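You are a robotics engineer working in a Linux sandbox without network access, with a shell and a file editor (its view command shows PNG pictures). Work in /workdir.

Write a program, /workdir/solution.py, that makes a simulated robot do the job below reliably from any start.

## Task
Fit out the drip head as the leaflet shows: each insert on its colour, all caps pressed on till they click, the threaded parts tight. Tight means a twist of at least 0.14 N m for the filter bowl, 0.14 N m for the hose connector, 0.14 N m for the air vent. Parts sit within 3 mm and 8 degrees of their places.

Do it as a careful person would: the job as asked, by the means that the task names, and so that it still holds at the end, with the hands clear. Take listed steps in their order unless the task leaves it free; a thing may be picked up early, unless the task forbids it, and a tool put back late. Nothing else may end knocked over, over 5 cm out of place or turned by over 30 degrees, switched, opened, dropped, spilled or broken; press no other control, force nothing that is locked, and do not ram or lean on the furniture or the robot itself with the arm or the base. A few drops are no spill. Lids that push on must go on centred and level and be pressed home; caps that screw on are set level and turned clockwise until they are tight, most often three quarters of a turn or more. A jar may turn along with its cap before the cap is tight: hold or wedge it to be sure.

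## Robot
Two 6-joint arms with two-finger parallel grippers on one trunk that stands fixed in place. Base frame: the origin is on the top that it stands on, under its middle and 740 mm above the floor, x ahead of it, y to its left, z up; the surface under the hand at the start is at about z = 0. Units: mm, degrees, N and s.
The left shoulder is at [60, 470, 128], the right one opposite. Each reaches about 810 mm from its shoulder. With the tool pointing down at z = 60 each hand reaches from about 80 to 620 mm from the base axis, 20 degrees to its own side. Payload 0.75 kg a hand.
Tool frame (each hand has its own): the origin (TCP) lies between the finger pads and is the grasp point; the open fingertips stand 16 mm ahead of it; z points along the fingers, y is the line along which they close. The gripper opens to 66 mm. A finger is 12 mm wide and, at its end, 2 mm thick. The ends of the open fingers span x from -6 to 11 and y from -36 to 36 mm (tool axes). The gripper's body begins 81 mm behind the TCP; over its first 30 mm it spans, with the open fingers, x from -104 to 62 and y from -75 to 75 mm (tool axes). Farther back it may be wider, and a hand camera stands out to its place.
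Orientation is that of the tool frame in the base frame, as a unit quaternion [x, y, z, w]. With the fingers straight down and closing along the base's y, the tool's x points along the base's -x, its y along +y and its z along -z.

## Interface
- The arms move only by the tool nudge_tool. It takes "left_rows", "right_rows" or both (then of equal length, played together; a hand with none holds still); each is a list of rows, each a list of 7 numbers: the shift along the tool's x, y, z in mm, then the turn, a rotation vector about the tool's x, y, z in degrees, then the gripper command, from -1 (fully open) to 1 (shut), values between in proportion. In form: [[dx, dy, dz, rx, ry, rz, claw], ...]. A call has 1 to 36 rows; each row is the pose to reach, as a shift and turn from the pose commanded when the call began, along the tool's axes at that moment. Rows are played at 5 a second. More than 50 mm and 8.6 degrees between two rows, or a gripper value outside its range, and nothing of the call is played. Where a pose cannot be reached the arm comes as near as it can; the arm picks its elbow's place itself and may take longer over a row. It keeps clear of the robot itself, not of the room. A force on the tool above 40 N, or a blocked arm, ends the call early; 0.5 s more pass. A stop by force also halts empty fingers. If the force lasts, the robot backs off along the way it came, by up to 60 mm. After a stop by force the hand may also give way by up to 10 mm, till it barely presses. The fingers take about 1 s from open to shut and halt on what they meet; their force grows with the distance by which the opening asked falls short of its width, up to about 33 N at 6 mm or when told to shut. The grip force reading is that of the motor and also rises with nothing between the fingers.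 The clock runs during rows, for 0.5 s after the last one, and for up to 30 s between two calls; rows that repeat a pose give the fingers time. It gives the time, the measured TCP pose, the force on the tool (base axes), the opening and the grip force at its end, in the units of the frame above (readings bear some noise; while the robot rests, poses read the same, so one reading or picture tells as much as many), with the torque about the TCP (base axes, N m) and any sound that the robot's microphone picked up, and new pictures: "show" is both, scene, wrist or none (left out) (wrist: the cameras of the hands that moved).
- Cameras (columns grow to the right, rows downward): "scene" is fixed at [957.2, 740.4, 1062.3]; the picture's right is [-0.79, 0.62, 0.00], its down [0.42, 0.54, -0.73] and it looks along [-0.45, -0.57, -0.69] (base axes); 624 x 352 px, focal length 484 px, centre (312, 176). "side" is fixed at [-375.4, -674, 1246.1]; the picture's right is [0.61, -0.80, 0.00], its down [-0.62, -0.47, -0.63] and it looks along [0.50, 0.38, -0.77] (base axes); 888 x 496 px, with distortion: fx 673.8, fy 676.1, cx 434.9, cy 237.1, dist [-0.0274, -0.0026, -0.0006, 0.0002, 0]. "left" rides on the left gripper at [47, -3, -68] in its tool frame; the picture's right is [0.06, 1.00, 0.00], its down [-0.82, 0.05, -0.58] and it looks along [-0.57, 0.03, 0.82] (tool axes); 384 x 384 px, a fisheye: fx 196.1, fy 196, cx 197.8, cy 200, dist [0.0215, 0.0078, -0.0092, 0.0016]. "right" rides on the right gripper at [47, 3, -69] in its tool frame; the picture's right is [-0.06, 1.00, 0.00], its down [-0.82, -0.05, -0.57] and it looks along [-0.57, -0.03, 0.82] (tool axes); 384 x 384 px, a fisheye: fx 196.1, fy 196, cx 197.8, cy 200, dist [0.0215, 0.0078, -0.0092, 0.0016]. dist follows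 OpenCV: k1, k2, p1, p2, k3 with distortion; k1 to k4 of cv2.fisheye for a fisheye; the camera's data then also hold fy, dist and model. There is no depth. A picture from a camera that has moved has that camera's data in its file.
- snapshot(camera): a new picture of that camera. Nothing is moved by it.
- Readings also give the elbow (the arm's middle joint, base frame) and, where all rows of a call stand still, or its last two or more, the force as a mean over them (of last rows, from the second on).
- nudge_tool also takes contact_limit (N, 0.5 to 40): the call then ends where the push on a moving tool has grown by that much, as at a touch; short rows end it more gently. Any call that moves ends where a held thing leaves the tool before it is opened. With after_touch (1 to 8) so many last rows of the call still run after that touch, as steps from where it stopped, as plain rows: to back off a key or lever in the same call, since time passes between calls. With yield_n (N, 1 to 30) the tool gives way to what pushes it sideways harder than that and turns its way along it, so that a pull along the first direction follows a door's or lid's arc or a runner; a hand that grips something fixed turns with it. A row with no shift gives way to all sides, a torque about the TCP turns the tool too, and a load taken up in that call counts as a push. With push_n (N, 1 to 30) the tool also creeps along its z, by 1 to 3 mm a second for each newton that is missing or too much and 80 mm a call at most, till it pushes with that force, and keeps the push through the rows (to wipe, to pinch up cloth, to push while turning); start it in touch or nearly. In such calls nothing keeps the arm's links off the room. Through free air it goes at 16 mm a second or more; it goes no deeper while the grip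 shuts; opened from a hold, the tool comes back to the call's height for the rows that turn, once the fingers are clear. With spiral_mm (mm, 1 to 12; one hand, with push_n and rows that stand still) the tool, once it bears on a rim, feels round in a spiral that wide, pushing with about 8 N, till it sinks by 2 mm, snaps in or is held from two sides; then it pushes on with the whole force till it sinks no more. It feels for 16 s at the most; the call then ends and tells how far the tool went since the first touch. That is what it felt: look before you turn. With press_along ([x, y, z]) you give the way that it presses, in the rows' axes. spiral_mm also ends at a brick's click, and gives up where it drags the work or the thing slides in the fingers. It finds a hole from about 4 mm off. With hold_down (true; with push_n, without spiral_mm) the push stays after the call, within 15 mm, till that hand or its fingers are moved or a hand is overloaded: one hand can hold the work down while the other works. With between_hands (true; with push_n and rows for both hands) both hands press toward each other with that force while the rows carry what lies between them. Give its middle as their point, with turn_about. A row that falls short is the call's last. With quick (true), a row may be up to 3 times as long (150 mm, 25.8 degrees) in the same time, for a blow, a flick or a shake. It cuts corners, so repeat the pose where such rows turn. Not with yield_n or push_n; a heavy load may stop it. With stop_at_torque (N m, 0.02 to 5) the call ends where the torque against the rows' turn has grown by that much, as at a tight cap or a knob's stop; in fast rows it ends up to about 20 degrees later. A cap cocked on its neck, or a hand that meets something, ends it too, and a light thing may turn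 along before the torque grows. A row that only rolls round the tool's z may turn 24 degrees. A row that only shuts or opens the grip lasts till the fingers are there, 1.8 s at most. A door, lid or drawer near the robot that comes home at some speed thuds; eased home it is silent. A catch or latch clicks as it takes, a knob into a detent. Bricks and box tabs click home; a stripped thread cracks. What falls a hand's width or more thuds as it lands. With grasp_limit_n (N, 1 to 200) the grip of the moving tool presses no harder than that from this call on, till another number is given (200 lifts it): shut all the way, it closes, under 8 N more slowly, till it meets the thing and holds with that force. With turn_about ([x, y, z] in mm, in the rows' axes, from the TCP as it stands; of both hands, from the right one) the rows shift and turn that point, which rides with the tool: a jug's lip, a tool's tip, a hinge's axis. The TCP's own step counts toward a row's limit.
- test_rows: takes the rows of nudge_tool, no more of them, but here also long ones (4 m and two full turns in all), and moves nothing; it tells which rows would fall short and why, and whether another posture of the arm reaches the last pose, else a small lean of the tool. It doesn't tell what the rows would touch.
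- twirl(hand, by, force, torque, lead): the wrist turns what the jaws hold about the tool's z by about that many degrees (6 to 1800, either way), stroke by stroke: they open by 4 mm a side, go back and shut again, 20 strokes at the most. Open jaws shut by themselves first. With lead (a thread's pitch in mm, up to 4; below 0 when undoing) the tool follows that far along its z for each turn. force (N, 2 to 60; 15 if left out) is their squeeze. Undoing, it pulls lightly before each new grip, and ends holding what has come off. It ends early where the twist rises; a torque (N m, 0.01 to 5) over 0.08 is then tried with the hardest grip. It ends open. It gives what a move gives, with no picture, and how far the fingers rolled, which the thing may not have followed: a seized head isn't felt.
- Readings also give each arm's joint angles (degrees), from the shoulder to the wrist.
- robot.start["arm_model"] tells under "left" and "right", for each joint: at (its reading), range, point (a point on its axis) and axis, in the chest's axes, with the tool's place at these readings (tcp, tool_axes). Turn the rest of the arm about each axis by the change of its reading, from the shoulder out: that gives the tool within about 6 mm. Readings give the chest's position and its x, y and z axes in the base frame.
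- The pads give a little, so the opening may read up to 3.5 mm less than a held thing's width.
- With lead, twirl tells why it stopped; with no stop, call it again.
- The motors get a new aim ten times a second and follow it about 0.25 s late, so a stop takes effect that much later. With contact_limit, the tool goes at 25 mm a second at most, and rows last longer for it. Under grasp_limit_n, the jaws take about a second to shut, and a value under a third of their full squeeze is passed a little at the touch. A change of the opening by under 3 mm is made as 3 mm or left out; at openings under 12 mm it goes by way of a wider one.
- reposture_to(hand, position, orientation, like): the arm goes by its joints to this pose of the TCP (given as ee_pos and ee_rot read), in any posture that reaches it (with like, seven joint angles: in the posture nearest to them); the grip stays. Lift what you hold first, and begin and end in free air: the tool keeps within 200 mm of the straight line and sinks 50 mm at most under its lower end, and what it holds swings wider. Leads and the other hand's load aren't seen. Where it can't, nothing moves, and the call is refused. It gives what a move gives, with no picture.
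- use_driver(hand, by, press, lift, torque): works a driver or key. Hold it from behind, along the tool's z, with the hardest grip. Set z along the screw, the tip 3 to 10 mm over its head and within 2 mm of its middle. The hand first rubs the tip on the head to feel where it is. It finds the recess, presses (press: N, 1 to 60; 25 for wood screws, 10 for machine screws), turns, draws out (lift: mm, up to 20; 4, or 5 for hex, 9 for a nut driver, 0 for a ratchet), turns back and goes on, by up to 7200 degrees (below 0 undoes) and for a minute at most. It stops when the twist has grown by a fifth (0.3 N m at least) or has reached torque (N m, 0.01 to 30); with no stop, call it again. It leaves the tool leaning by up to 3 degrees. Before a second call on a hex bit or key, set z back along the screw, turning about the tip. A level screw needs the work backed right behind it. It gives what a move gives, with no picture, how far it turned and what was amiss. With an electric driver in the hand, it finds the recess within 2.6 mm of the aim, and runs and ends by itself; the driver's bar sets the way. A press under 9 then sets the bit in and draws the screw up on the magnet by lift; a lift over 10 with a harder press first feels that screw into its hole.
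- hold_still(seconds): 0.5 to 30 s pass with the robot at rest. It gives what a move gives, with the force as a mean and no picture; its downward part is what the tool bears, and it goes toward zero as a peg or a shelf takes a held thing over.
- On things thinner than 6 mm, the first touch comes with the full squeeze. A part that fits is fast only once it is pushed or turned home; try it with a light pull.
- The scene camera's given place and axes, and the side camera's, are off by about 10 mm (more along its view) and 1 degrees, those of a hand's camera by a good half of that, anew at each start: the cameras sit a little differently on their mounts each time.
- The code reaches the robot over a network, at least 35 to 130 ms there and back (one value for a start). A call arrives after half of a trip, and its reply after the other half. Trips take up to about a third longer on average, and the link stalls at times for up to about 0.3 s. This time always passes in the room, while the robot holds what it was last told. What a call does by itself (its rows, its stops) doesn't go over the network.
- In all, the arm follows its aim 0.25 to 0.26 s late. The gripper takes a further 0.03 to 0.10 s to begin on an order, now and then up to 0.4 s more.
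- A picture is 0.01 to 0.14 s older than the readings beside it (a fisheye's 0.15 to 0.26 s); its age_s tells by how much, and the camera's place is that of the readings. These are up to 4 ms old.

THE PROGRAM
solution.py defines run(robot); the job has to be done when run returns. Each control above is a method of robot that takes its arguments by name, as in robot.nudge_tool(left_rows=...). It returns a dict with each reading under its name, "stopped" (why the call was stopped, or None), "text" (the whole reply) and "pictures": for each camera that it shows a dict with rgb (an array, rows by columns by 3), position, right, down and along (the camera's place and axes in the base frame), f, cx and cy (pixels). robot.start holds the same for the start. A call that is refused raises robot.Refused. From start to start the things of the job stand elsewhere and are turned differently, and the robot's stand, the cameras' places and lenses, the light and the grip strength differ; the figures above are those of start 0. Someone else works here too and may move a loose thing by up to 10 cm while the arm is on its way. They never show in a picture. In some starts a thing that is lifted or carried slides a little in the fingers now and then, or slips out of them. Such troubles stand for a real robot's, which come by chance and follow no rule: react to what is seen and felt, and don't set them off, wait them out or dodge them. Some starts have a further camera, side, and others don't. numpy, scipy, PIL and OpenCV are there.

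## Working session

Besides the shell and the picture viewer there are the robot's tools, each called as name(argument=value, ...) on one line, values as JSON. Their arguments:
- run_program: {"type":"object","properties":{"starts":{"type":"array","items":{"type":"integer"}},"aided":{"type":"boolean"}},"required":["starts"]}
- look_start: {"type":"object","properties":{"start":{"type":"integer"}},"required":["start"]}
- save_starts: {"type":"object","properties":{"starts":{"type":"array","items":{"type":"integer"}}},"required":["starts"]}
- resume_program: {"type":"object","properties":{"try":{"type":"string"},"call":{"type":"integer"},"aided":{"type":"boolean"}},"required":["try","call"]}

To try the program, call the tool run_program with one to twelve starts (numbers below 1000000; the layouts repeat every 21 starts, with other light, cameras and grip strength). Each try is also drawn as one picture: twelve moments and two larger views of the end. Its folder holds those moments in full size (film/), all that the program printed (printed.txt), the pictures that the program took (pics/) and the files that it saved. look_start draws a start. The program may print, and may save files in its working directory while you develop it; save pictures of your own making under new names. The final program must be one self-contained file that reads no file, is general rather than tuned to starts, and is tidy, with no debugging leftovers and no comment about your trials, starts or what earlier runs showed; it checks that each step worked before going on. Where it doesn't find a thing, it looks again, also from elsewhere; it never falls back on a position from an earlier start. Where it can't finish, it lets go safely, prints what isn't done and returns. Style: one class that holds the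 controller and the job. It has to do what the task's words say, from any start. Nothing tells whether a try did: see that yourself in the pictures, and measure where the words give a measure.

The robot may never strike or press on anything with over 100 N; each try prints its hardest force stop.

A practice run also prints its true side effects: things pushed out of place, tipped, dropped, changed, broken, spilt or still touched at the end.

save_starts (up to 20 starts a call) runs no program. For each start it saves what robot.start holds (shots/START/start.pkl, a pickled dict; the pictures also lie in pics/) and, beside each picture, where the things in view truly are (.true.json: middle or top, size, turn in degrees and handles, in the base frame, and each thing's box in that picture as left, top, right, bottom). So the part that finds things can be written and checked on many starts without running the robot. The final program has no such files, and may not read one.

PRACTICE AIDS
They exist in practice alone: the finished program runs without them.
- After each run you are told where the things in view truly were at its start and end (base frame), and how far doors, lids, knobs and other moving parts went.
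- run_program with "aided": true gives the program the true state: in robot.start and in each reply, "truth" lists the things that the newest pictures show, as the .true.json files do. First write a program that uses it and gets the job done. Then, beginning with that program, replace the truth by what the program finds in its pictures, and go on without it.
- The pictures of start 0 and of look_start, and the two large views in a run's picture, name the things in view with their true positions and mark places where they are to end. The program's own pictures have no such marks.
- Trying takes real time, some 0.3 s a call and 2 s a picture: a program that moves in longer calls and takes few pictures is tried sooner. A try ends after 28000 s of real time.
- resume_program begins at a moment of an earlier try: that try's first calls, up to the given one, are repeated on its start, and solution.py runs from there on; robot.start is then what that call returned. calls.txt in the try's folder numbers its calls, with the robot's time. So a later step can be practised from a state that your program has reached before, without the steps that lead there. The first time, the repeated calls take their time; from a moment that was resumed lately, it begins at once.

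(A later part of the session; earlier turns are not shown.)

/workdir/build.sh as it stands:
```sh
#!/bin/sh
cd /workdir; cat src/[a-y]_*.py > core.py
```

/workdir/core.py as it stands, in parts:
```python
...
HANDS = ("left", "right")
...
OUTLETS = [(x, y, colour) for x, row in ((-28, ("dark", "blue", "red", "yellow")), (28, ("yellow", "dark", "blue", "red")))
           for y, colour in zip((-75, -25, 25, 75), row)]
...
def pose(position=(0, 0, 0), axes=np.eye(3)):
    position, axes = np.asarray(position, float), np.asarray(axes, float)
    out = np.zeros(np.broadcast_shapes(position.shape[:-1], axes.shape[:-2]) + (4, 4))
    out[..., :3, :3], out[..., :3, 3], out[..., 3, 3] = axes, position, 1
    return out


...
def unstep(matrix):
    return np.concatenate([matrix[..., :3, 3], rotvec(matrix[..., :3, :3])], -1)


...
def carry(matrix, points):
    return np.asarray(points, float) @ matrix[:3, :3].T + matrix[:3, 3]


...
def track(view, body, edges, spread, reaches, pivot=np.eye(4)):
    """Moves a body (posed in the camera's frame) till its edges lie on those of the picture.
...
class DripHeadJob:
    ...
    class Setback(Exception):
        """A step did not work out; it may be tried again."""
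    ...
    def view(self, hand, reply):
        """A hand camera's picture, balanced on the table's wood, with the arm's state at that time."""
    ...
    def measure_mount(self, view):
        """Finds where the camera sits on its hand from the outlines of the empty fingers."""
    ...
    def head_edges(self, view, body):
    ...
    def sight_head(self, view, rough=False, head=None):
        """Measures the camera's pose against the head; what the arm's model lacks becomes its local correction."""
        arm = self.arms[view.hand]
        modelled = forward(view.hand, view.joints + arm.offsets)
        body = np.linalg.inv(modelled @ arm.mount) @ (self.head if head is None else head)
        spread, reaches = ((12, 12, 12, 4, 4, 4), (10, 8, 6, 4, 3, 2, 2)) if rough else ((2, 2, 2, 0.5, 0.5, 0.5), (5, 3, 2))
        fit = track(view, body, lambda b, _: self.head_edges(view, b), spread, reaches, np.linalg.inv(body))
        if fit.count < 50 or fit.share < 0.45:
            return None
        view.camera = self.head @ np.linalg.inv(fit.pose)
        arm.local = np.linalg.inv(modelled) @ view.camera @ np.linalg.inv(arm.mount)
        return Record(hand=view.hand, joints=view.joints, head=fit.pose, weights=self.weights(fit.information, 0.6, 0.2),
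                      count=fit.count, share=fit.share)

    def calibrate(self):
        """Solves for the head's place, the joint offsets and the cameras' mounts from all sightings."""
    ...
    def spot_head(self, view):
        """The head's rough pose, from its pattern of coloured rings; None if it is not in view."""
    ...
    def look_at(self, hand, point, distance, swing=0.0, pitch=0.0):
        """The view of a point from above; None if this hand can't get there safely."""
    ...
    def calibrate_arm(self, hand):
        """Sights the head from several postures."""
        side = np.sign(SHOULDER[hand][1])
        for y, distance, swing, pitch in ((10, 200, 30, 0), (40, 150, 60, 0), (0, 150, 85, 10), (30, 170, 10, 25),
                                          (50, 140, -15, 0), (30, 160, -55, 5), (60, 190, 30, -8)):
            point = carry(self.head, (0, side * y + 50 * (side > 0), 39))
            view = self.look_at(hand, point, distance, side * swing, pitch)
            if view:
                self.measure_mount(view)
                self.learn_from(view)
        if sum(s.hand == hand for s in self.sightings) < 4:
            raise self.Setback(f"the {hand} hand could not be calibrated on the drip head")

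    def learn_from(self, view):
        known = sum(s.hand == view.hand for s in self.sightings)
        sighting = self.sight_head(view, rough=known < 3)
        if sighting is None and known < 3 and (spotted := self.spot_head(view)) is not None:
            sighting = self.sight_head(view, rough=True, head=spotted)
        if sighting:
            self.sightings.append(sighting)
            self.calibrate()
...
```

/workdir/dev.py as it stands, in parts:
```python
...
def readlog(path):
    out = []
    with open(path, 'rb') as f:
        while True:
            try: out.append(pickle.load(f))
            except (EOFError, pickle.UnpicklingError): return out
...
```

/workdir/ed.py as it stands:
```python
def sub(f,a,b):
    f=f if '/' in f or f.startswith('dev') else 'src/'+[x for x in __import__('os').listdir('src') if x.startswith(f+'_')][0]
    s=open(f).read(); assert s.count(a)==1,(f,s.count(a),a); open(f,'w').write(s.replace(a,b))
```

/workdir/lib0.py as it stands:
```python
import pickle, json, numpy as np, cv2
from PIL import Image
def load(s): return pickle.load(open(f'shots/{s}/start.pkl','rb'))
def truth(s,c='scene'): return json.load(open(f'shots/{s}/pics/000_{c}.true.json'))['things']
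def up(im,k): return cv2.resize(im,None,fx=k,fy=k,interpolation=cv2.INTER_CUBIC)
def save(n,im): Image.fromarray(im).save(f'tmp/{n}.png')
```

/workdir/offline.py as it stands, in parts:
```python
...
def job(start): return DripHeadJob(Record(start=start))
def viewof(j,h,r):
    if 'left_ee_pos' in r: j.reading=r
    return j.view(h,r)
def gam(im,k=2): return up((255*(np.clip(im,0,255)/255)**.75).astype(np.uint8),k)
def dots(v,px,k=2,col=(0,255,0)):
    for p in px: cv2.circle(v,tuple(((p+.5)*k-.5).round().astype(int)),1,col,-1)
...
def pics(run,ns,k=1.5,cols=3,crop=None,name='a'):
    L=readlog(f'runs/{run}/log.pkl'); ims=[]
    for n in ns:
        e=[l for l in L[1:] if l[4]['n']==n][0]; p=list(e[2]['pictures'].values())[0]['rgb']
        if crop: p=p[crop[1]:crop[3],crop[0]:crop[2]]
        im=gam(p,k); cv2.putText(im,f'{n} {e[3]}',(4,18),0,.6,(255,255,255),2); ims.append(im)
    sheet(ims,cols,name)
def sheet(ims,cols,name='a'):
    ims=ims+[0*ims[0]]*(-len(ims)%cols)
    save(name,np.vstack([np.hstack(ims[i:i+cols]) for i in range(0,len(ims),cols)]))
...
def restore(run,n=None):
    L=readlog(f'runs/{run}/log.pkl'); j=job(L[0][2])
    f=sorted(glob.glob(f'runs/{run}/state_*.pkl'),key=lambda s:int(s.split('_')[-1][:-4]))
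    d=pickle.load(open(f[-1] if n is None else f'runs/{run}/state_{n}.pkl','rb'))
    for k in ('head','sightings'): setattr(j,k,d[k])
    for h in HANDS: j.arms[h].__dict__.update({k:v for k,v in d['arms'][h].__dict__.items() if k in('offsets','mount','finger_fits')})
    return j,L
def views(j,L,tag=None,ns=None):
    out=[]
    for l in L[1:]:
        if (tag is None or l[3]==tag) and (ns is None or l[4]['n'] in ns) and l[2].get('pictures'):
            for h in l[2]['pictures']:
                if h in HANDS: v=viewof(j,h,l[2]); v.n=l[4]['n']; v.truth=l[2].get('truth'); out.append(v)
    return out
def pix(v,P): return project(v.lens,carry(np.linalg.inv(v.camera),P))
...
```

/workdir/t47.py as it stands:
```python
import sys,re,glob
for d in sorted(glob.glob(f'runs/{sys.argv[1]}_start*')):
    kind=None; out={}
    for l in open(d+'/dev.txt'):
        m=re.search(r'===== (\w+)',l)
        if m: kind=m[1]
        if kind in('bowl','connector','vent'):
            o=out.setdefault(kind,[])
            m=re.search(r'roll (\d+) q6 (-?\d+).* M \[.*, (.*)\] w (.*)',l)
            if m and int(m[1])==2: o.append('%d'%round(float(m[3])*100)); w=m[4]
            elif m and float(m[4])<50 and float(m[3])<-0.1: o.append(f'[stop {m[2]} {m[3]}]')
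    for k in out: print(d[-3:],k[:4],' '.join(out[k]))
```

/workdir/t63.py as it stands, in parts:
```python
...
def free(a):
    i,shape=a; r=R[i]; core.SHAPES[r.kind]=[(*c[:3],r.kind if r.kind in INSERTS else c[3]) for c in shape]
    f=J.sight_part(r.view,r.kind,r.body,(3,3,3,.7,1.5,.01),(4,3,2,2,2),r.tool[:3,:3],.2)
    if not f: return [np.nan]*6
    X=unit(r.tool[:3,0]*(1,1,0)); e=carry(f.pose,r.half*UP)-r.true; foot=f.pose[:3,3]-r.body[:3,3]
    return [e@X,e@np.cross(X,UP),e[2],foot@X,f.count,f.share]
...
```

```bash
cd /workdir && cat > t71.py <<'E'
from offline import *
L=readlog('runs/022_start247/log.pkl')
ims=[gam(L[0][2]['pictures'][h]['rgb'],1) for h in HANDS]
for l in L[1:]:
    print(l[4]['n'], list(l[2].get('pictures',{})), None if l[4]['head'] is None else unstep(l[4]['head']), l[4]['left']['offsets'], l[4]['right']['offsets'])
    for h,p in l[2].get('pictures',{}).items():
        im=gam(p['rgb'],1); cv2.putText(im,f"{l[4]['n']} {h}",(4,18),0,.6,(255,255,255),2); ims.append(im)
sheet(ims,4)
E
python3 t71.py
```

```text
1 [] None [0. 0. 0. 0. 0. 0.] [0. 0. 0. 0. 0. 0.]
2 ['right'] None [0. 0. 0. 0. 0. 0.] [0. 0. 0. 0. 0. 0.]
3 [] [ 280.76 -120.67    0.      0.      0.      1.26] [-0.  0. -0. -0. -0.  0.] [ 0.41  0.22  0.05 -1.32 -0.11 -1.21]
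4 ['left'] [ 280.76 -120.67    0.      0.      0.      1.26] [-0.  0. -0. -0. -0.  0.] [ 0.41  0.22  0.05 -1.32 -0.11 -1.21]
5 ['left'] [ 280.76 -120.67    0.      0.      0.      1.26] [-0.  0. -0. -0. -0.  0.] [ 0.41  0.22  0.05 -1.32 -0.11 -1.21]
6 ['left'] [ 280.76 -120.67    0.      0.      0.      1.26] [-0.  0. -0. -0. -0.  0.] [ 0.41  0.22  0.05 -1.32 -0.11 -1.21]
7 ['left'] [ 280.76 -120.67    0.      0.      0.      1.26] [-0.  0. -0. -0. -0.  0.] [ 0.41  0.22  0.05 -1.32 -0.11 -1.21]
8 ['left'] [ 280.76 -120.67    0.      0.      0.      1.26] [-0.  0. -0. -0. -0.  0.] [ 0.41  0.22  0.05 -1.32 -0.11 -1.21]
9 ['left'] [ 280.76 -120.67    0.      0.      0.      1.26] [-0.  0. -0. -0. -0.  0.] [ 0.41  0.22  0.05 -1.32 -0.11 -1.21]
10 ['left'] [ 280.76 -120.67    0.      0.      0.      1.26] [-0.  0. -0. -0. -0.  0.] [ 0.41  0.22  0.05 -1.32 -0.11 -1.21]
11 [] [ 278.69 -114.78    0.      0.      0.     -1.69] [-0.7   0.94 -0.35  6.66  2.35 -2.54] [ 0.59  0.31 -0.1  -1.34 -0.1   1.87]
```

View /workdir/tmp/a.png

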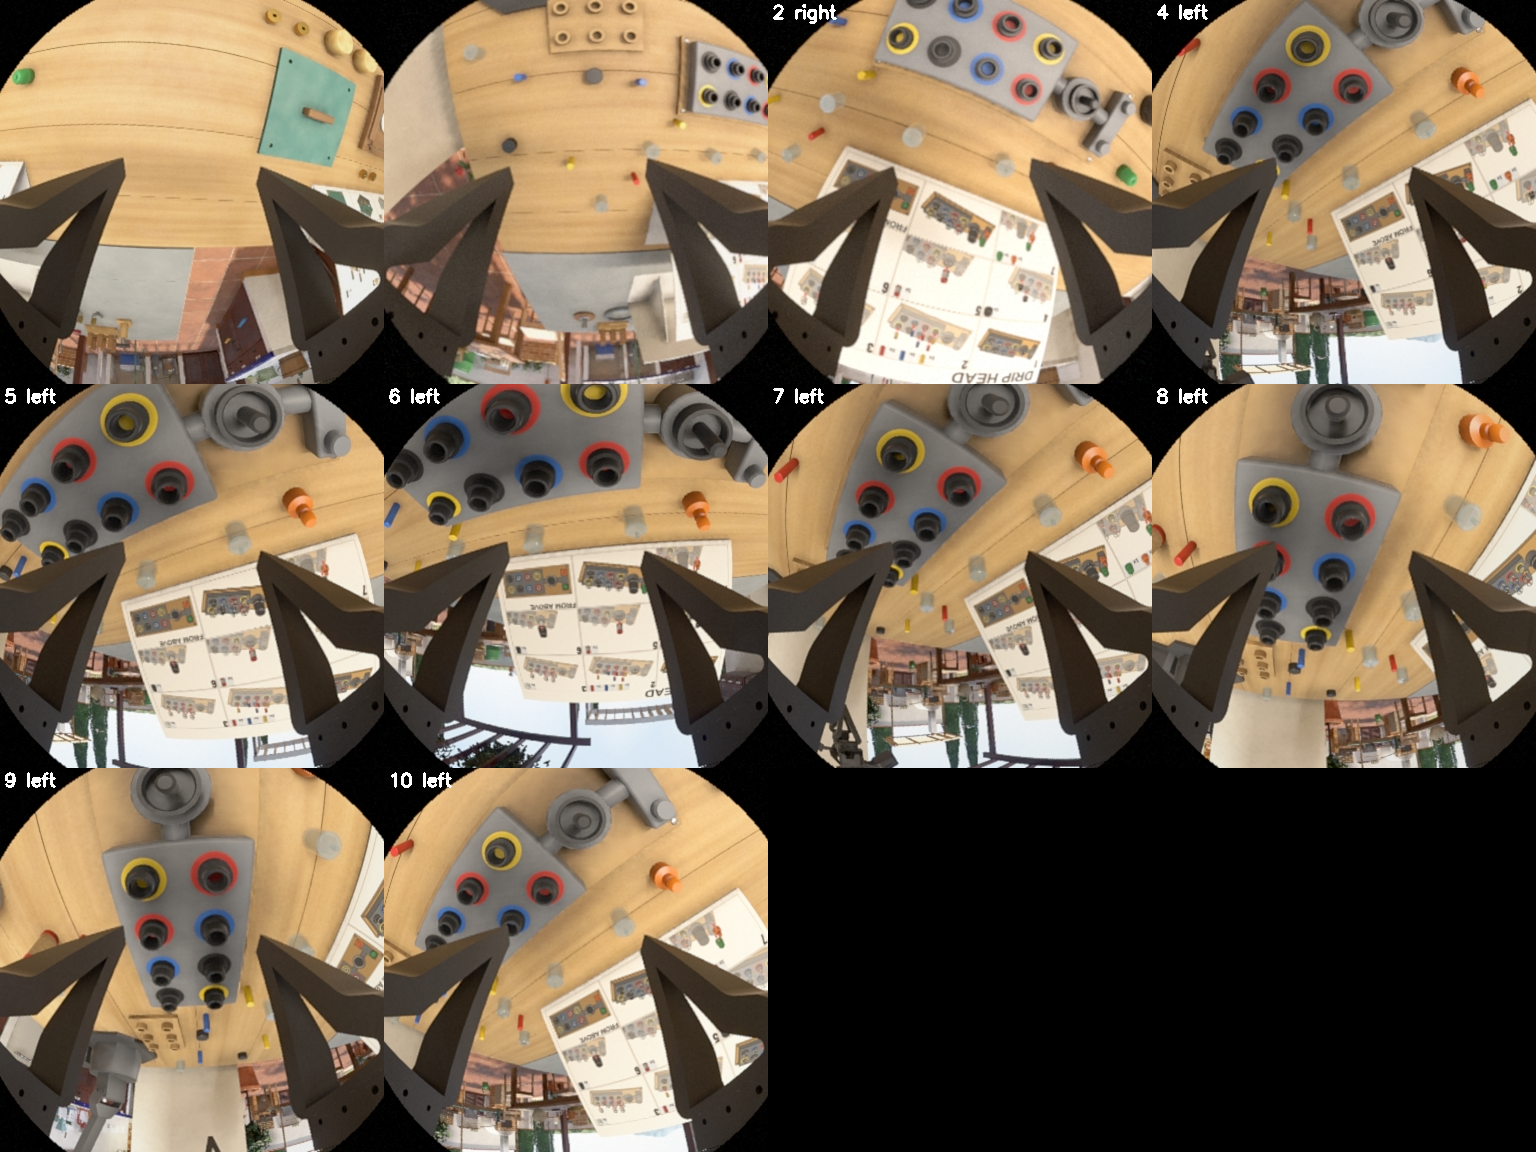

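```bash
cd /workdir && cat > t72.py <<'E'
from offline import *
import core,sys
L=readlog('runs/022_start247/log.pkl'); j=job(L[0][2])
for h in HANDS: print(h, j.measure_mount(j.view(h,L[0][2])), (j.arms[h].mount-j.arms[h].given_mount)[:3,3])
v=viewof(j,'right',L[2][2]); j.head=j.spot_head(v); s=j.sight_head(v,rough=True); j.sightings.append(s); j.calibrate(); print(unstep(j.head))
ot=core.track
def tr(*a,**k):
    f=ot(*a,**k); print('    track',f.count,round(f.share,2),f.moved); return f
core.track=tr
ob=core.best_placement
def bp(*a):
    r=ob(*a); print('    support',round(r[0],2),unstep(r[1])); return r
core.best_placement=bp
ims=[]
for l in L[4:11]:
    v=viewof(j,'left',l[2]); print(l[4]['n'], v.joints)
    im=gam(v.lens['rgb'],1)
    dots(im,pix(v,carry(j.head,[(x,y,39) for x,y,c in OUTLETS])),1)
    sp=j.spot_head(v)
    if sp is not None: dots(im,pix(v,carry(sp,[(x,y,39) for x,y,c in OUTLETS])),1,(255,0,255))
    ims.append(cv2.dilate(im,np.ones((1,1))))
    print('  mount',j.measure_mount(v)); j.learn_from(v); print('  ',len(j.sightings), j.arms['left'].offsets)
sheet(ims,4)
E
python3 t72.py
```

```text
left True [-1.92  3.05  0.07]
right True [-1.21  1.05 -1.44]
[ 280.76 -120.67    0.      0.      0.      1.26]
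4 [-69.9   32.33  55.61   7.3   73.59 -21.2 ]
    support 2.13 [ 242.69 -135.59    0.      0.      0.     -4.  ]
    track 88 0.79 [-1.05  0.05  2.94  0.04  0.29  0.67]
  mount True
    track 36 0.05 [  8.84 -12.2    4.72  -0.09  -3.46  -0.42]
    support 2.13 [ 242.69 -135.59    0.      0.      0.     -4.  ]
    track 176 0.27 [29.24  0.42  6.23 -0.85 -4.14 -5.79]
   1 [-0.  0. -0. -0. -0.  0.]
5 [-69.48  31.56  64.98  13.61  68.2  -42.6 ]
    support 2.33 [ 244.85 -136.25    0.      0.      0.     -4.  ]
    track 92 0.82 [-1.05  0.05  2.83  0.05  0.32  0.66]
  mount True
    track 44 0.06 [-2.   -5.53  0.87  0.06 -1.03  1.82]
    support 2.33 [ 244.85 -136.25    0.      0.      0.     -4.  ]
    track 78 0.12 [ 7.06  0.46  0.28 -1.84  0.58 -1.48]
   1 [-0.  0. -0. -0. -0.  0.]
6 [-75.82  36.71  59.02  26.69  70.11 -64.9 ]
    support 2.25 [ 259.85 -115.31    0.      0.      0.      0.  ]
    track 90 0.8 [-1.05  0.08  2.93  0.06  0.29  0.69]
  mount True
    track 42 0.06 [-2.46 -2.54 -9.79 -2.18  0.83  0.68]
    support 2.25 [ 259.85 -115.31    0.      0.      0.      0.  ]
    track 83 0.16 [ 0.68 15.46  5.67  7.19 -2.14 -1.08]
   1 [-0.  0. -0. -0. -0.  0.]
7 [-68.13  24.16  74.87   5.89  56.49 -13.6 ]
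    support 2.14 [ 274.1  -142.31    0.      0.      0.      0.  ]
    track 63 0.56 [-0.58 -0.98 -1.31 -0.21  0.45 -0.04]
  mount True
    track 36 0.06 [ 6.54 -3.11 -2.99 -0.6  -2.31  0.47]
    support 2.14 [ 274.1  -142.31    0.      0.      0.      0.  ]
    track 174 0.3 [  3.61  -5.99 -14.43  -1.29  -2.1   -1.38]
   1 [-0.  0. -0. -0. -0.  0.]
8 [-65.23  37.54  55.99  -3.31  74.83  16.1 ]
    support 2.17 [ 267.26 -149.27    0.      0.      0.     -4.  ]
    track 77 0.69 [-0.59 -1.97 -1.86 -0.11  0.26 -0.81]
  mount True
    track 29 0.05 [ 4.1  -3.77 -5.47 -1.4  -1.85 -1.32]
    support 2.17 [ 267.26 -149.27    0.      0.      0.     -4.  ]
    track 126 0.21 [  0.   -27.14  -6.16  -7.75  -1.2   -1.88]
   1 [-0.  0. -0. -0. -0.  0.]
9 [-64.28  36.11  54.5   -9.59  75.5   36.7 ]
    support 2.27 [ 269.11 -155.82    0.      0.      0.     -4.  ]
    track 83 0.74 [-0.91 -0.21  0.05 -0.09  0.18  0.62]
  mount True
    track 38 0.06 [ -1.35  -0.02 -11.65  -1.73  -0.59   0.63]
    support 2.27 [ 269.11 -155.82    0.      0.      0.     -4.  ]
    track 104 0.15 [-11.05 -27.63  -2.98  -8.23   1.61   1.2 ]
   1 [-0.  0. -0. -0. -0.  0.]
10 [-66.12  31.68  56.37   4.    80.58 -18.4 ]
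    support 2.12 [ 239.36 -142.87    0.      0.      0.     -4.  ]
    track 87 0.78 [-1.05  0.23  2.91  0.16  0.29  0.74]
  mount True
    track 26 0.04 [  5.76 -12.16   3.31  -1.14  -3.23   0.76]
    support 2.12 [ 239.36 -142.87    0.      0.      0.     -4.  ]
    track 431 0.76 [35.71  2.72  1.26 -0.37 -4.8  -5.04]
   2 [-0.7   0.94 -0.35  6.66  2.35 -2.54]
```

```bash
cd /workdir && awk -F'[][ ]' '$2>=218 && $2<=234' runs/022_start249/dev.txt | cut -c1-210; python3 - <<'E'
from offline import *
L=readlog('runs/022_start249/log.pkl')
for l in L[1:]:
    if 220<=l[4]['n']<=236 or l[4]['n']<31:
        T=[(t['centre'],t['tilt']) for t in l[2].get('truth',[]) if 'blank' in t['name']]
        if l[4]['n']>200: print(l[4]['n'],l[0],l[2].get('right_ee_pos'),T)
pics('022_start249',[225,226,227,228,229,230,231,232,233],k=1.2)
E
```

```text
[218 t415]   desc z 48.8 err [-0.06  0.6  -0.22] tilt 0.1 F [1.5, 2.4, 6.3] M [-0.27, 0.3, -0.07]
[219 t415]   desc z 46.5 err [0.18 0.54 0.47] tilt 0.1 F [0.4, 3.6, 7.9] M [-0.25, 0.23, -0.04]
[220 t417]    ! {'heard': 'snap'}
[220 t417]   press 12 None z 45.3 err [ 0.5   0.44 -0.74] tilt 0.3 F [7.7, 12.1, 19.4] M [-0.39, 0.27, -0.08]
[223 t422]   released [('blanking ', [302.0, -145.0, 54.0], 0, [46.0, 62.0])]
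[223 t422] checkpoint 223 
[223 t422] ===== blank (28, -25)
[224 t422]    ! {'every row is in reach': ''}
[224 t422]   admitted True 6 [ 175.03 -382.77   18.54] [-0.7  -0.59  0.41] [-0.31 -0.26 -0.91]
[224 t422] plan blank [ 168.84 -387.96    7.65] tip 0 right slant -24 cost 7.5 direct
[225 t425]   locate True [ 169.71 -386.96    0.44] moved [-0.54 -0.06  0.44]
[226 t427]   locate False [ 169.71 -386.96    0.  ] moved [0. 0. 0.]
[226 t427] SETBACK the blank part is no longer under the hand
[228 t431]   inspect [ 170. -387.    0.] True []
[229 t433]   inspect [ 310. -387.    0.] True []
[230 t436]   inspect [ 100. -266.    0.] True []
[230 t436]   inspect [ 100. -508.    0.] False []
[231 t438]   inspect [ 240. -266.    0.] True []
[232 t441]   inspect [  30. -387.    0.] True []
[233 t444]   inspect [ 240. -508.    0.] True []
[233 t444] survey right 12
220 nudge_tool [305.8, -142.5, 66.6] [([302.0, -145.0, 54.0], 0), ([168.0, -387.0, 8.0], 0)]
221 nudge_tool [305.8, -142.5, 66.7] [([302.0, -145.0, 54.0], 0), ([168.0, -387.0, 8.0], 0)]
222 nudge_tool [305.8, -142.4, 66.5] [([302.0, -145.0, 54.0], 0), ([168.0, -387.0, 8.0], 0)]
223 nudge_tool [306.6, -142.1, 112.1] [([302.0, -145.0, 54.0], 0), ([168.0, -387.0, 8.0], 0)]
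224 test_rows None [([302.0, -145.0, 54.0], 0), ([168.0, -387.0, 8.0], 0)]
225 nudge_tool [175.1, -385.2, 85.1] [([302.0, -145.0, 54.0], 0), ([168.0, -387.0, 8.0], 0)]
226 nudge_tool [177.2, -384.2, 33.6] [([302.0, -145.0, 54.0], 0), ([134.0, -438.0, 8.0], 0)]
227 nudge_tool [178.3, -383.9, 100.2] [([302.0, -145.0, 54.0], 0), ([134.0, -438.0, 8.0], 0)]
228 nudge_tool [207.4, -361.1, 162.1] [([302.0, -145.0, 54.0], 0), ([134.0, -438.0, 8.0], 0)]
229 nudge_tool [347.0, -360.0, 162.7] [([302.0, -145.0, 54.0], 0), ([134.0, -438.0, 8.0], 0)]
230 nudge_tool [109.4, -221.1, 161.9] [([302.0, -145.0, 54.0], 0), ([134.0, -438.0, 8.0], 0)]
231 nudge_tool [263.5, -225.4, 163.4] [([302.0, -145.0, 54.0], 0), ([134.0, -438.0, 8.0], 0)]
232 nudge_tool [2.3, -292.4, 136.8] [([302.0, -145.0, 54.0], 0), ([134.0, -438.0, 8.0], 0)]
233 nudge_tool [265.3, -470.6, 162.1] [([302.0, -145.0, 54.0], 0), ([134.0, -438.0, 8.0], 0)]
234 nudge_tool [445.1, -159.9, 160.5] [([302.0, -145.0, 54.0], 0), ([134.0, -438.0, 8.0], 0)]
235 nudge_tool [538.0, -345.0, 160.2] [([302.0, -145.0, 54.0], 0), ([134.0, -438.0, 8.0], 0)]
236 nudge_tool [386.1, -401.0, 160.3] [([302.0, -145.0, 54.0], 0), ([134.0, -438.0, 8.0], 0)]Traceback (most recent call last):
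  File "<stdin>", line 7, in <module>
  File "/workdir/offline.py", line 17, in pics
    e=[l for l in L[1:] if l[4]['n']==n][0]; p=list(e[2]['pictures'].values())[0]['rgb']
                                               ~~~~~~~~~~~~~~~~~~~~~~~~~~~~~~~^^^
IndexError: list index out of range
```

```bash
cd /workdir && python3 - <<'E'
from offline import *
j,L=restore('022_start249')
ims=[]
for v in views(j,L,ns=list(range(225,330))):
    if v.hand!='right': continue
    P=np.array([134,-438,8.]); d=P-v.camera[:3,3]
    p=pix(v,P)
    if np.linalg.norm(d)<260 and v.free[int(np.clip(p[1],0,383)),int(np.clip(p[0],0,383))]>0:
        im=gam(v.lens['rgb'],1.3); cv2.circle(im,tuple((p*1.3).astype(int)),28,(255,0,255),1); cv2.putText(im,str(v.n),(4,18),0,.6,(255,255,255),2); ims.append(im)
print(len(ims)); sheet(ims[:9],3)
E
```

```text
6
```

View /workdir/tmp/a.png

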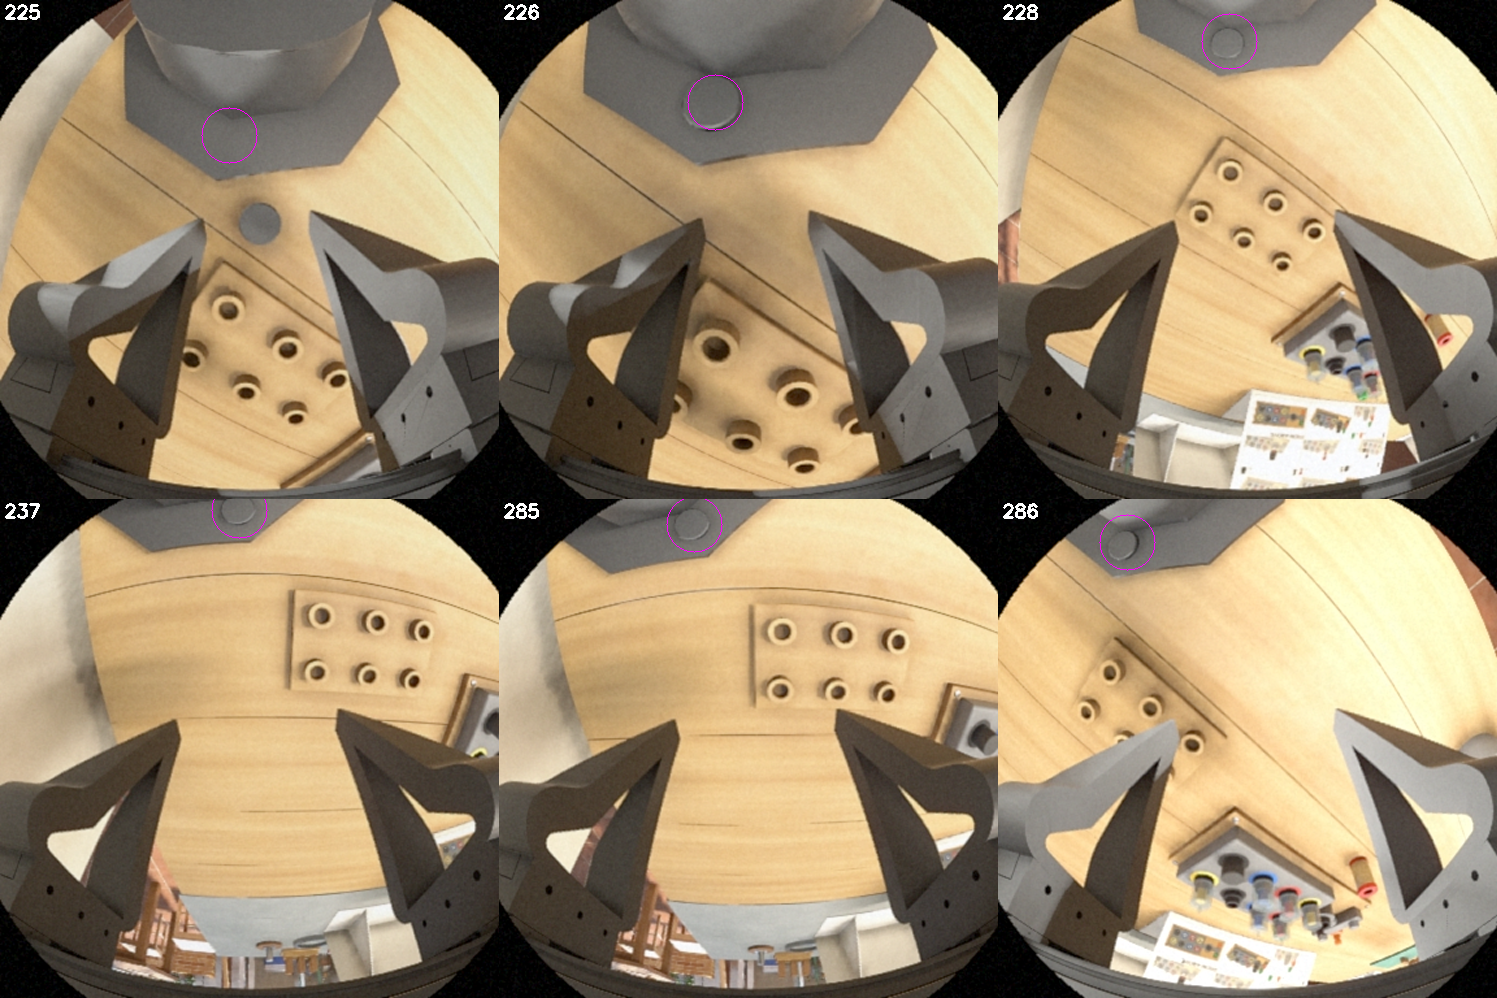

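```bash
cd /workdir && cat > t73.py <<'E'
from offline import *
import core,sys
rng=np.random.default_rng(int(sys.argv[1]))
def rough_fit(j,v,body,rounds,spread=(12,12,12,4,4,4),reaches=(10,8,6,4,3,2,2)):
    out=[]
    for r in range(rounds):
        f=track(v,body,lambda b,_: j.head_edges(v,b),spread,reaches,np.linalg.inv(body)); body=f.pose; out.append(f.count>=50 and f.share>=.45)
        if out[-1]: return r,f
    return 9,f
res=[]
for run in sys.argv[2:]:
    j,L=restore(run); true={h:j.arms[h].offsets.copy() for h in HANDS}
    for l in L[2:17:2]:
        for h in l[2].get('pictures',{}):
            j.arms[h].offsets=true[h]; j.arms[h].local=np.eye(4); v0=viewof(j,h,l[2]); good=np.linalg.inv(v0.camera)@j.head
            e=rng.normal(0,1,6)*(1.1,.6,.6,4,3.5,4); j.arms[h].offsets=true[h]+e; v=viewof(j,h,l[2])
            ang=np.linalg.norm(unstep(np.linalg.inv(v.camera)@v0.camera)[3:])
            t=time.time(); sp=j.spot_head(v); row=[ang]
            if sp is None: res.append([ang,9,9,9]); continue
            b=np.linalg.inv(v.camera)@sp
            for k in ({},dict(spread=(25,25,15,8,8,6),reaches=(12,10,8,6,4,3,2,2))):
                r,f=rough_fit(j,v,b,4,**k); err=np.linalg.norm(unstep(np.linalg.inv(good)@f.pose)[:3]); row.append(r if err<6 or r==9 else -1)
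            # pivot at the head
            body=b
            for r in range(4):
                f=track(v,body,lambda b,_: j.head_edges(v,b),(8,8,15,8,8,4),(10,8,6,4,3,2,2),pose((0,0,39))); body=f.pose
                if f.count>=50 and f.share>=.45: break
            else: r=9
            err=np.linalg.norm(unstep(np.linalg.inv(good)@f.pose)[:3]); row.append(r if err<6 or r==9 else -1)
            res.append(row)
res=np.array(res); res=res[res[:,0].argsort()]
for r in res: print('%.1f'%r[0],r[1:].astype(int),end=' | ')
print(); print([(np.bincount(res[:,k].astype(int)+1,minlength=11)).tolist() for k in (1,2,3)])
E
(python3 t73.py 0 022_start235 022_start236 022_start237 022_start238 > tmp/o1 &  python3 t73.py 1 022_start239 022_start241 022_start248 022_start250 > tmp/o2; wait); cat tmp/o1 tmp/o2
```

```text
2.1 [0 0 0] | 2.6 [0 0 0] | 2.9 [0 0 0] | 3.4 [0 0 0] | 3.4 [0 0 0] | 3.9 [0 0 0] | 4.4 [0 0 0] | 4.6 [1 0 2] | 4.9 [1 0 1] | 5.0 [0 0 0] | 5.1 [9 1 2] | 5.2 [1 0 1] | 5.4 [0 0 0] | 5.4 [0 0 0] | 5.6 [0 0 0] | 5.6 [0 0 0] | 5.7 [1 0 1] | 5.9 [0 0 0] | 6.0 [0 0 0] | 6.2 [1 0 1] | 6.4 [1 1 2] | 7.1 [0 0 0] | 7.2 [0 0 0] | 7.5 [0 0 0] | 8.0 [1 0 1] | 8.3 [0 0 0] | 8.4 [0 0 0] | 8.4 [0 0 0] | 8.9 [0 0 0] | 10.4 [1 0 1] | 10.5 [0 0 0] | 10.9 [0 0 0] | 
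[[0, 23, 8, 0, 0, 0, 0, 0, 0, 0, 1], [0, 30, 2, 0, 0, 0, 0, 0, 0, 0, 0], [0, 23, 6, 3, 0, 0, 0, 0, 0, 0, 0]]
1.5 [0 0 0] | 1.7 [0 0 0] | 1.9 [0 0 0] | 2.0 [0 0 0] | 2.2 [0 0 0] | 2.7 [0 0 0] | 3.1 [0 0 0] | 3.4 [0 0 0] | 4.0 [1 0 1] | 4.1 [0 0 0] | 4.8 [0 0 0] | 4.9 [0 0 0] | 4.9 [0 0 0] | 5.1 [0 0 0] | 5.2 [0 0 1] | 5.3 [1 0 1] | 5.4 [0 0 0] | 5.4 [0 0 0] | 5.6 [0 0 0] | 5.8 [1 0 1] | 6.0 [0 0 0] | 6.1 [1 0 1] | 6.5 [1 0 1] | 6.8 [0 0 0] | 7.2 [0 0 0] | 8.1 [0 0 0] | 8.2 [1 0 1] | 8.5 [0 0 0] | 8.7 [1 0 1] | 10.9 [1 0 1] | 
[[0, 22, 8, 0, 0, 0, 0, 0, 0, 0, 0], [0, 30, 0, 0, 0, 0, 0, 0, 0, 0, 0], [0, 21, 9, 0, 0, 0, 0, 0, 0, 0, 0]]
```

```bash
cd /workdir && python3 - <<'E'
from ed import sub
sub('c','''        spread, reaches = ((12, 12, 12, 4, 4, 4), (10, 8, 6, 4, 3, 2, 2)) if rough else ((2, 2, 2, 0.5, 0.5, 0.5), (5, 3, 2))
        fit = track(view, body, lambda b, _: self.head_edges(view, b), spread, reaches, np.linalg.inv(body))
        if fit.count < 50 or fit.share < 0.45:
            return None
''','''        spread, reaches = ((25, 25, 15, 8, 8, 6), (12, 10, 8, 6, 4, 3, 2, 2)) if rough else ((2, 2, 2, 0.5, 0.5, 0.5), (5, 3, 2))
        for _ in range(3 if rough else 1):
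            fit = track(view, body, lambda b, _: self.head_edges(view, b), spread, reaches, np.linalg.inv(body))
            if fit.count >= 50 and fit.share >= 0.45:
                break
            body = fit.pose
        else:
            return None
''')
sub('d','''        for y, distance, swing, pitch in ((10, 200, 30, 0), (40, 150, 60, 0), (0, 150, 85, 10), (30, 170, 10, 25),
                                          (50, 140, -15, 0), (30, 160, -55, 5), (60, 190, 30, -8)):
            point = carry(self.head, (0, side * y + 50 * (side > 0), 39))
            view = self.look_at(hand, point, distance, side * swing, pitch)
            if view:
                self.measure_mount(view)
                self.learn_from(view)
        if sum(s.hand == hand for s in self.sightings) < 4:
            raise self.Setback(f"the {hand} hand could not be calibrated on the drip head")

    def learn_from(self, view):
        known = sum(s.hand == view.hand for s in self.sightings)
        sighting = self.sight_head(view, rough=known < 3)
        if sighting is None and known < 3 and (spotted := self.spot_head(view)) is not None:
            sighting = self.sight_head(view, rough=True, head=spotted)
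        if sighting:
''','''        for farther in (0, 15, 30):
            for y, distance, swing, pitch in ((10, 200, 30, 0), (40, 150, 60, 0), (0, 150, 85, 10), (30, 170, 10, 25),
                                              (50, 140, -15, 0), (30, 160, -55, 5), (60, 190, 30, -8)):
                point = carry(self.head, (0, side * y + 50 * (side > 0), 39))
                view = self.look_at(hand, point, distance + farther, side * swing, pitch)
                if view:
                    self.measure_mount(view)
                    self.learn_from(view)
            if sum(s.hand == hand for s in self.sightings) > 4:
                return
        raise self.Setback(f"the {hand} hand could not be calibrated on the drip head")

    def learn_from(self, view):
        known = sum(s.hand == view.hand for s in self.sightings)
        sighting = known > 2 and self.sight_head(view) or self.sight_head(view, True, None if known else self.spot_head(view))
        if sighting:
''')
E
./build.sh; cat > t74.py <<'E'
from offline import *
import sys
for run in sys.argv[1:]:
    L=readlog(f'runs/{run}/log.pkl'); j=job(L[0][2]); t=time.time(); out=[]
    for h in HANDS: j.measure_mount(j.view(h,L[0][2]))
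    for l in L[1:19]:
        for h in l[2].get('pictures',{}):
            v=viewof(j,h,l[2]); n=len(j.sightings)
            if not j.sightings:
                j.head=j.spot_head(v); s=j.sight_head(v,rough=True)
                if s: j.sightings.append(s); j.calibrate()
            else: j.measure_mount(v); j.learn_from(v)
            out.append('%s%.2f'%(h[0],j.sightings[-1].share) if len(j.sightings)>n else h[0]+'--')
    print(run,' '.join(out),'%.0fs'%(time.time()-t)); print('   ',unstep(j.head)[[0,1,5]],*[j.arms[h].offsets for h in HANDS])
    e=L[min(19,len(L)-1)][4]; print('   ',unstep(e['head'])[[0,1,5]],*[e[h]['offsets'] for h in HANDS])
E
(python3 t74.py 022_start247 022_start235 022_start248 > tmp/o1 & python3 t74.py 022_start236 022_start237 022_start250 > tmp/o2; wait); cat tmp/o1 tmp/o2
```

```text
022_start247 r0.69 l0.72 l0.72 l0.75 l0.75 l0.76 l0.78 l0.74 4s
    [ 272.29 -112.2     0.22] [-1.57  0.47  0.32  6.97  3.46 -5.36] [ 1.65  0.25 -0.02 -1.32 -0.11  1.05]
    [ 278.69 -114.78   -1.69] [-0.7   0.94 -0.35  6.66  2.35 -2.54] [ 0.59  0.31 -0.1  -1.34 -0.1   1.87]
022_start235 r0.83 l0.78 l0.75 l0.78 l0.78 l0.77 l0.80 l0.80 r0.85 r0.84 r0.85 r0.81 r0.82 r0.82 r0.82 7s
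    [ 335.16 -119.17   -0.18] [-0.78  0.15 -0.04  1.72 -2.08 -1.18] [-0.25  0.39 -0.31  0.17 -0.99 -1.2 ]
    [ 335.17 -119.21   -0.19] [-0.79  0.15 -0.05  1.73 -2.08 -1.18] [-0.26  0.39 -0.31  0.17 -0.99 -1.2 ]
022_start248 r0.74 r0.78 l0.75 l0.78 l0.79 l0.73 l0.78 l0.81 l0.77 r0.76 r0.77 r0.82 r0.74 r0.78 r0.74 7s
    [ 331.08 -169.1     0.48] [ 2.31 -0.31  0.34 -4.58  1.61 -0.85] [-0.31  0.02  0.07  1.26 -0.61  3.45]
    [ 330.83 -169.47    0.55] [ 2.26 -0.26  0.27 -4.54  1.64 -0.98] [-0.33 -0.01  0.14  1.27 -0.64  3.36]
022_start236 r0.82 l0.83 l0.79 l0.79 l0.82 l0.79 l0.80 l0.78 r0.81 r0.82 r0.86 r0.84 r0.78 r0.80 r0.80 6s
    [330.52 -71.98  -0.04] [-0.61  0.14 -0.09  0.92 -1.36  0.14] [ 0.7   0.62 -0.28 -2.93  0.53  1.11]
    [330.54 -71.96  -0.04] [-0.6   0.14 -0.09  0.92 -1.36  0.14] [ 0.7   0.62 -0.28 -2.92  0.53  1.11]
022_start237 r0.83 l0.68 l0.72 l0.77 l0.69 l0.71 l0.75 l0.68 r0.83 r0.83 r0.83 r0.81 r0.76 r0.81 r0.81 6s
    [326.33 -69.6    0.3 ] [-0.67  0.29  0.06  2.06  0.74 -3.26] [ 1.55  0.55 -0.4  -3.3   0.37  2.79]
    [326.36 -69.62   0.28] [-0.67  0.3   0.05  2.07  0.74 -3.25] [ 1.54  0.56 -0.42 -3.29  0.39  2.79]
022_start250 r0.78 l0.64 l0.69 l0.67 l0.65 l0.67 l0.68 l0.62 r0.81 r0.79 r0.77 r0.78 r0.77 r0.78 r0.79 6s
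    [334.92 -69.46   0.84] [ 1.39 -0.1  -0.01 -1.94  0.33 -0.53] [ 1.49  0.62 -0.37 -2.7  -2.27  0.77]
    [334.89 -69.49   0.86] [ 1.39 -0.1  -0.   -1.94  0.33 -0.56] [ 1.49  0.62 -0.36 -2.69 -2.27  0.74]
```

```bash
cd /workdir && python3 t61.py 022 2>&1 | tail -25; python3 t47.py 022 2>&1 | cut -c1-170 | tail -40
```

```text
('blank', 'right', -12) 4 mean [-0.36 -0.28 -0.06  0.25  1.  ] sd [0.37 0.17 0.5 ]
('blank', 'right', 0) 14 mean [-0.61 -0.05  0.05  0.14  1.  ] sd [0.35 0.3  0.48]
('blank', 'right', 12) 2 mean [-0.86 -0.1   1.19  0.5   1.  ] sd [0.04 0.01 0.46]
('bowl', 'left', 0) 9 mean [-0.02  0.28 -0.15  0.33  1.  ] sd [0.3  0.37 0.63]
('bowl', 'right', 0) 1 mean [ 0.22 -0.27  0.61  0.    1.  ] sd [0. 0. 0.]
('cap', 'left', 12) 1 mean [ 0.28 -0.01  0.45  0.    1.  ] sd [0. 0. 0.]
('cap', 'left', 24) 4 mean [ 0.65 -0.29  1.61  1.    1.  ] sd [0.5  0.42 0.75]
('cap', 'right', -24) 1 mean [0.38 0.7  0.67 1.   1.  ] sd [0. 0. 0.]
('cap', 'right', -12) 2 mean [-0.41 -0.18 -0.86  0.    1.  ] sd [0.13 0.05 0.36]
('cap', 'right', 0) 48 mean [-0.71  0.24 -0.65  1.19  0.92] sd [0.66 0.41 1.13]
('cap', 'right', 12) 8 mean [-0.76  0.16 -0.19  0.12  1.  ] sd [0.41 0.22 0.52]
('ins', 'right', -24) 3 mean [-0.36  0.19 -1.38  0.    1.  ] sd [0.66 0.15 0.84]
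('ins', 'right', -12) 3 mean [-0.36 -0.21 -0.88  0.    1.  ] sd [0.35 0.05 0.47]
('ins', 'right', 0) 48 mean [-0.64  0.03 -0.05  0.33  1.  ] sd [0.49 0.34 0.91]
('ins', 'right', 12) 6 mean [-0.71  0.28  0.18  0.33  1.  ] sd [0.41 0.39 0.52]
('screen', 'left', 0) 9 mean [-0.46 -0.11  0.4   0.22  1.  ] sd [0.25 0.35 0.59]
('screen', 'left', 12) 1 mean [-0.06 -0.32  0.98  1.    1.  ] sd [0. 0. 0.]
235 bowl [stop -63 -0.28] 28 33 28 30 29 60
235 conn [stop -50 -0.17] 21 21 29 28 28 36 37 46
235 vent [stop -63 -0.21] 20 24 26 27 33 32 34 29 34 38 39
236 bowl [stop -62 -0.33] 24 24 30 26 27 25 53
236 conn [stop -28 -0.25] 25 20 29 29 37 34 36 30 23 33 27 32 38 56
236 vent [stop -62 -0.28] 25 30 31 32 27 28 31 38 32 35 31 46
237 bowl [stop -56 -0.29] 26 28 26 61
237 conn [stop -32 -0.28] 26 22 29 28 24 26 40 29 43 58
237 vent [stop -50 -0.29] 25 28 27 28 28 34 46
238 bowl [stop -65 -0.26] 31 36 33 34 32 56
238 conn [stop -64 -0.25] 26 32 30 22 35 22 28 39 48
238 vent [stop -64 -0.21] 31 29 30 30 36 24 29 46
239 bowl [stop -62 -0.24] 30 33 29 35 29 57
239 conn [stop 74 -0.3] 1 10 6 5 2 3 12 6 6 4 5 16 11 9 12 13 10 1 13 11 [stop 82 -0.24] 12 0 4 3 10 1 2 -1 1 15 2 -3 8 0 2 0 10 1 4 18 [stop -64 -0.2] 16 16 28 19 18 23 
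239 vent [stop -68 -0.26] 30 27 28 30 33 24 29 28 32 30 30 35 38 43
241 bowl [stop -59 -0.29] 29 31 32 28 34 65
241 conn [stop 6 -0.25] 28 30 31 29 32 34 29 27 25 28 32 28 24 20 30 29 32 29 41 38
241 vent [stop -64 -0.23] 37 24 35 29 32 24 38 34 36 35 31 39 49
243 bowl [stop -66 -0.23] 26 29 27 26 36 61
243 conn [stop -66 -0.29] 21 35 23 33 53
243 vent [stop -57 -0.24] 25 30 31 27 48
245 bowl [stop -62 -0.24] 23 31 30 30 31 51
245 conn [stop -71 -0.23] 31 33 34 38 39
245 vent [stop -69 -0.23] 32 29 31 26 31 29 29 37 43
248 bowl [stop -66 -0.28] 30 27 32 32 32 33 75
248 conn [stop -62 -0.23] 31 36 26 36 33 24 31 39 31 41 36 23 32 42 30 38 48
248 vent [stop -65 -0.27] 29 22 27 31 35 35 34 32 35 37 44
250 bowl [stop -63 -0.2] 29 28 30 32 33 50
250 conn [stop -60 -0.21] 24 27 26 30 28 27 19 24 18 20 19 22 34 40 45
250 vent [stop -70 -0.15] 27 28 30 30 32 37 31 34 51
```

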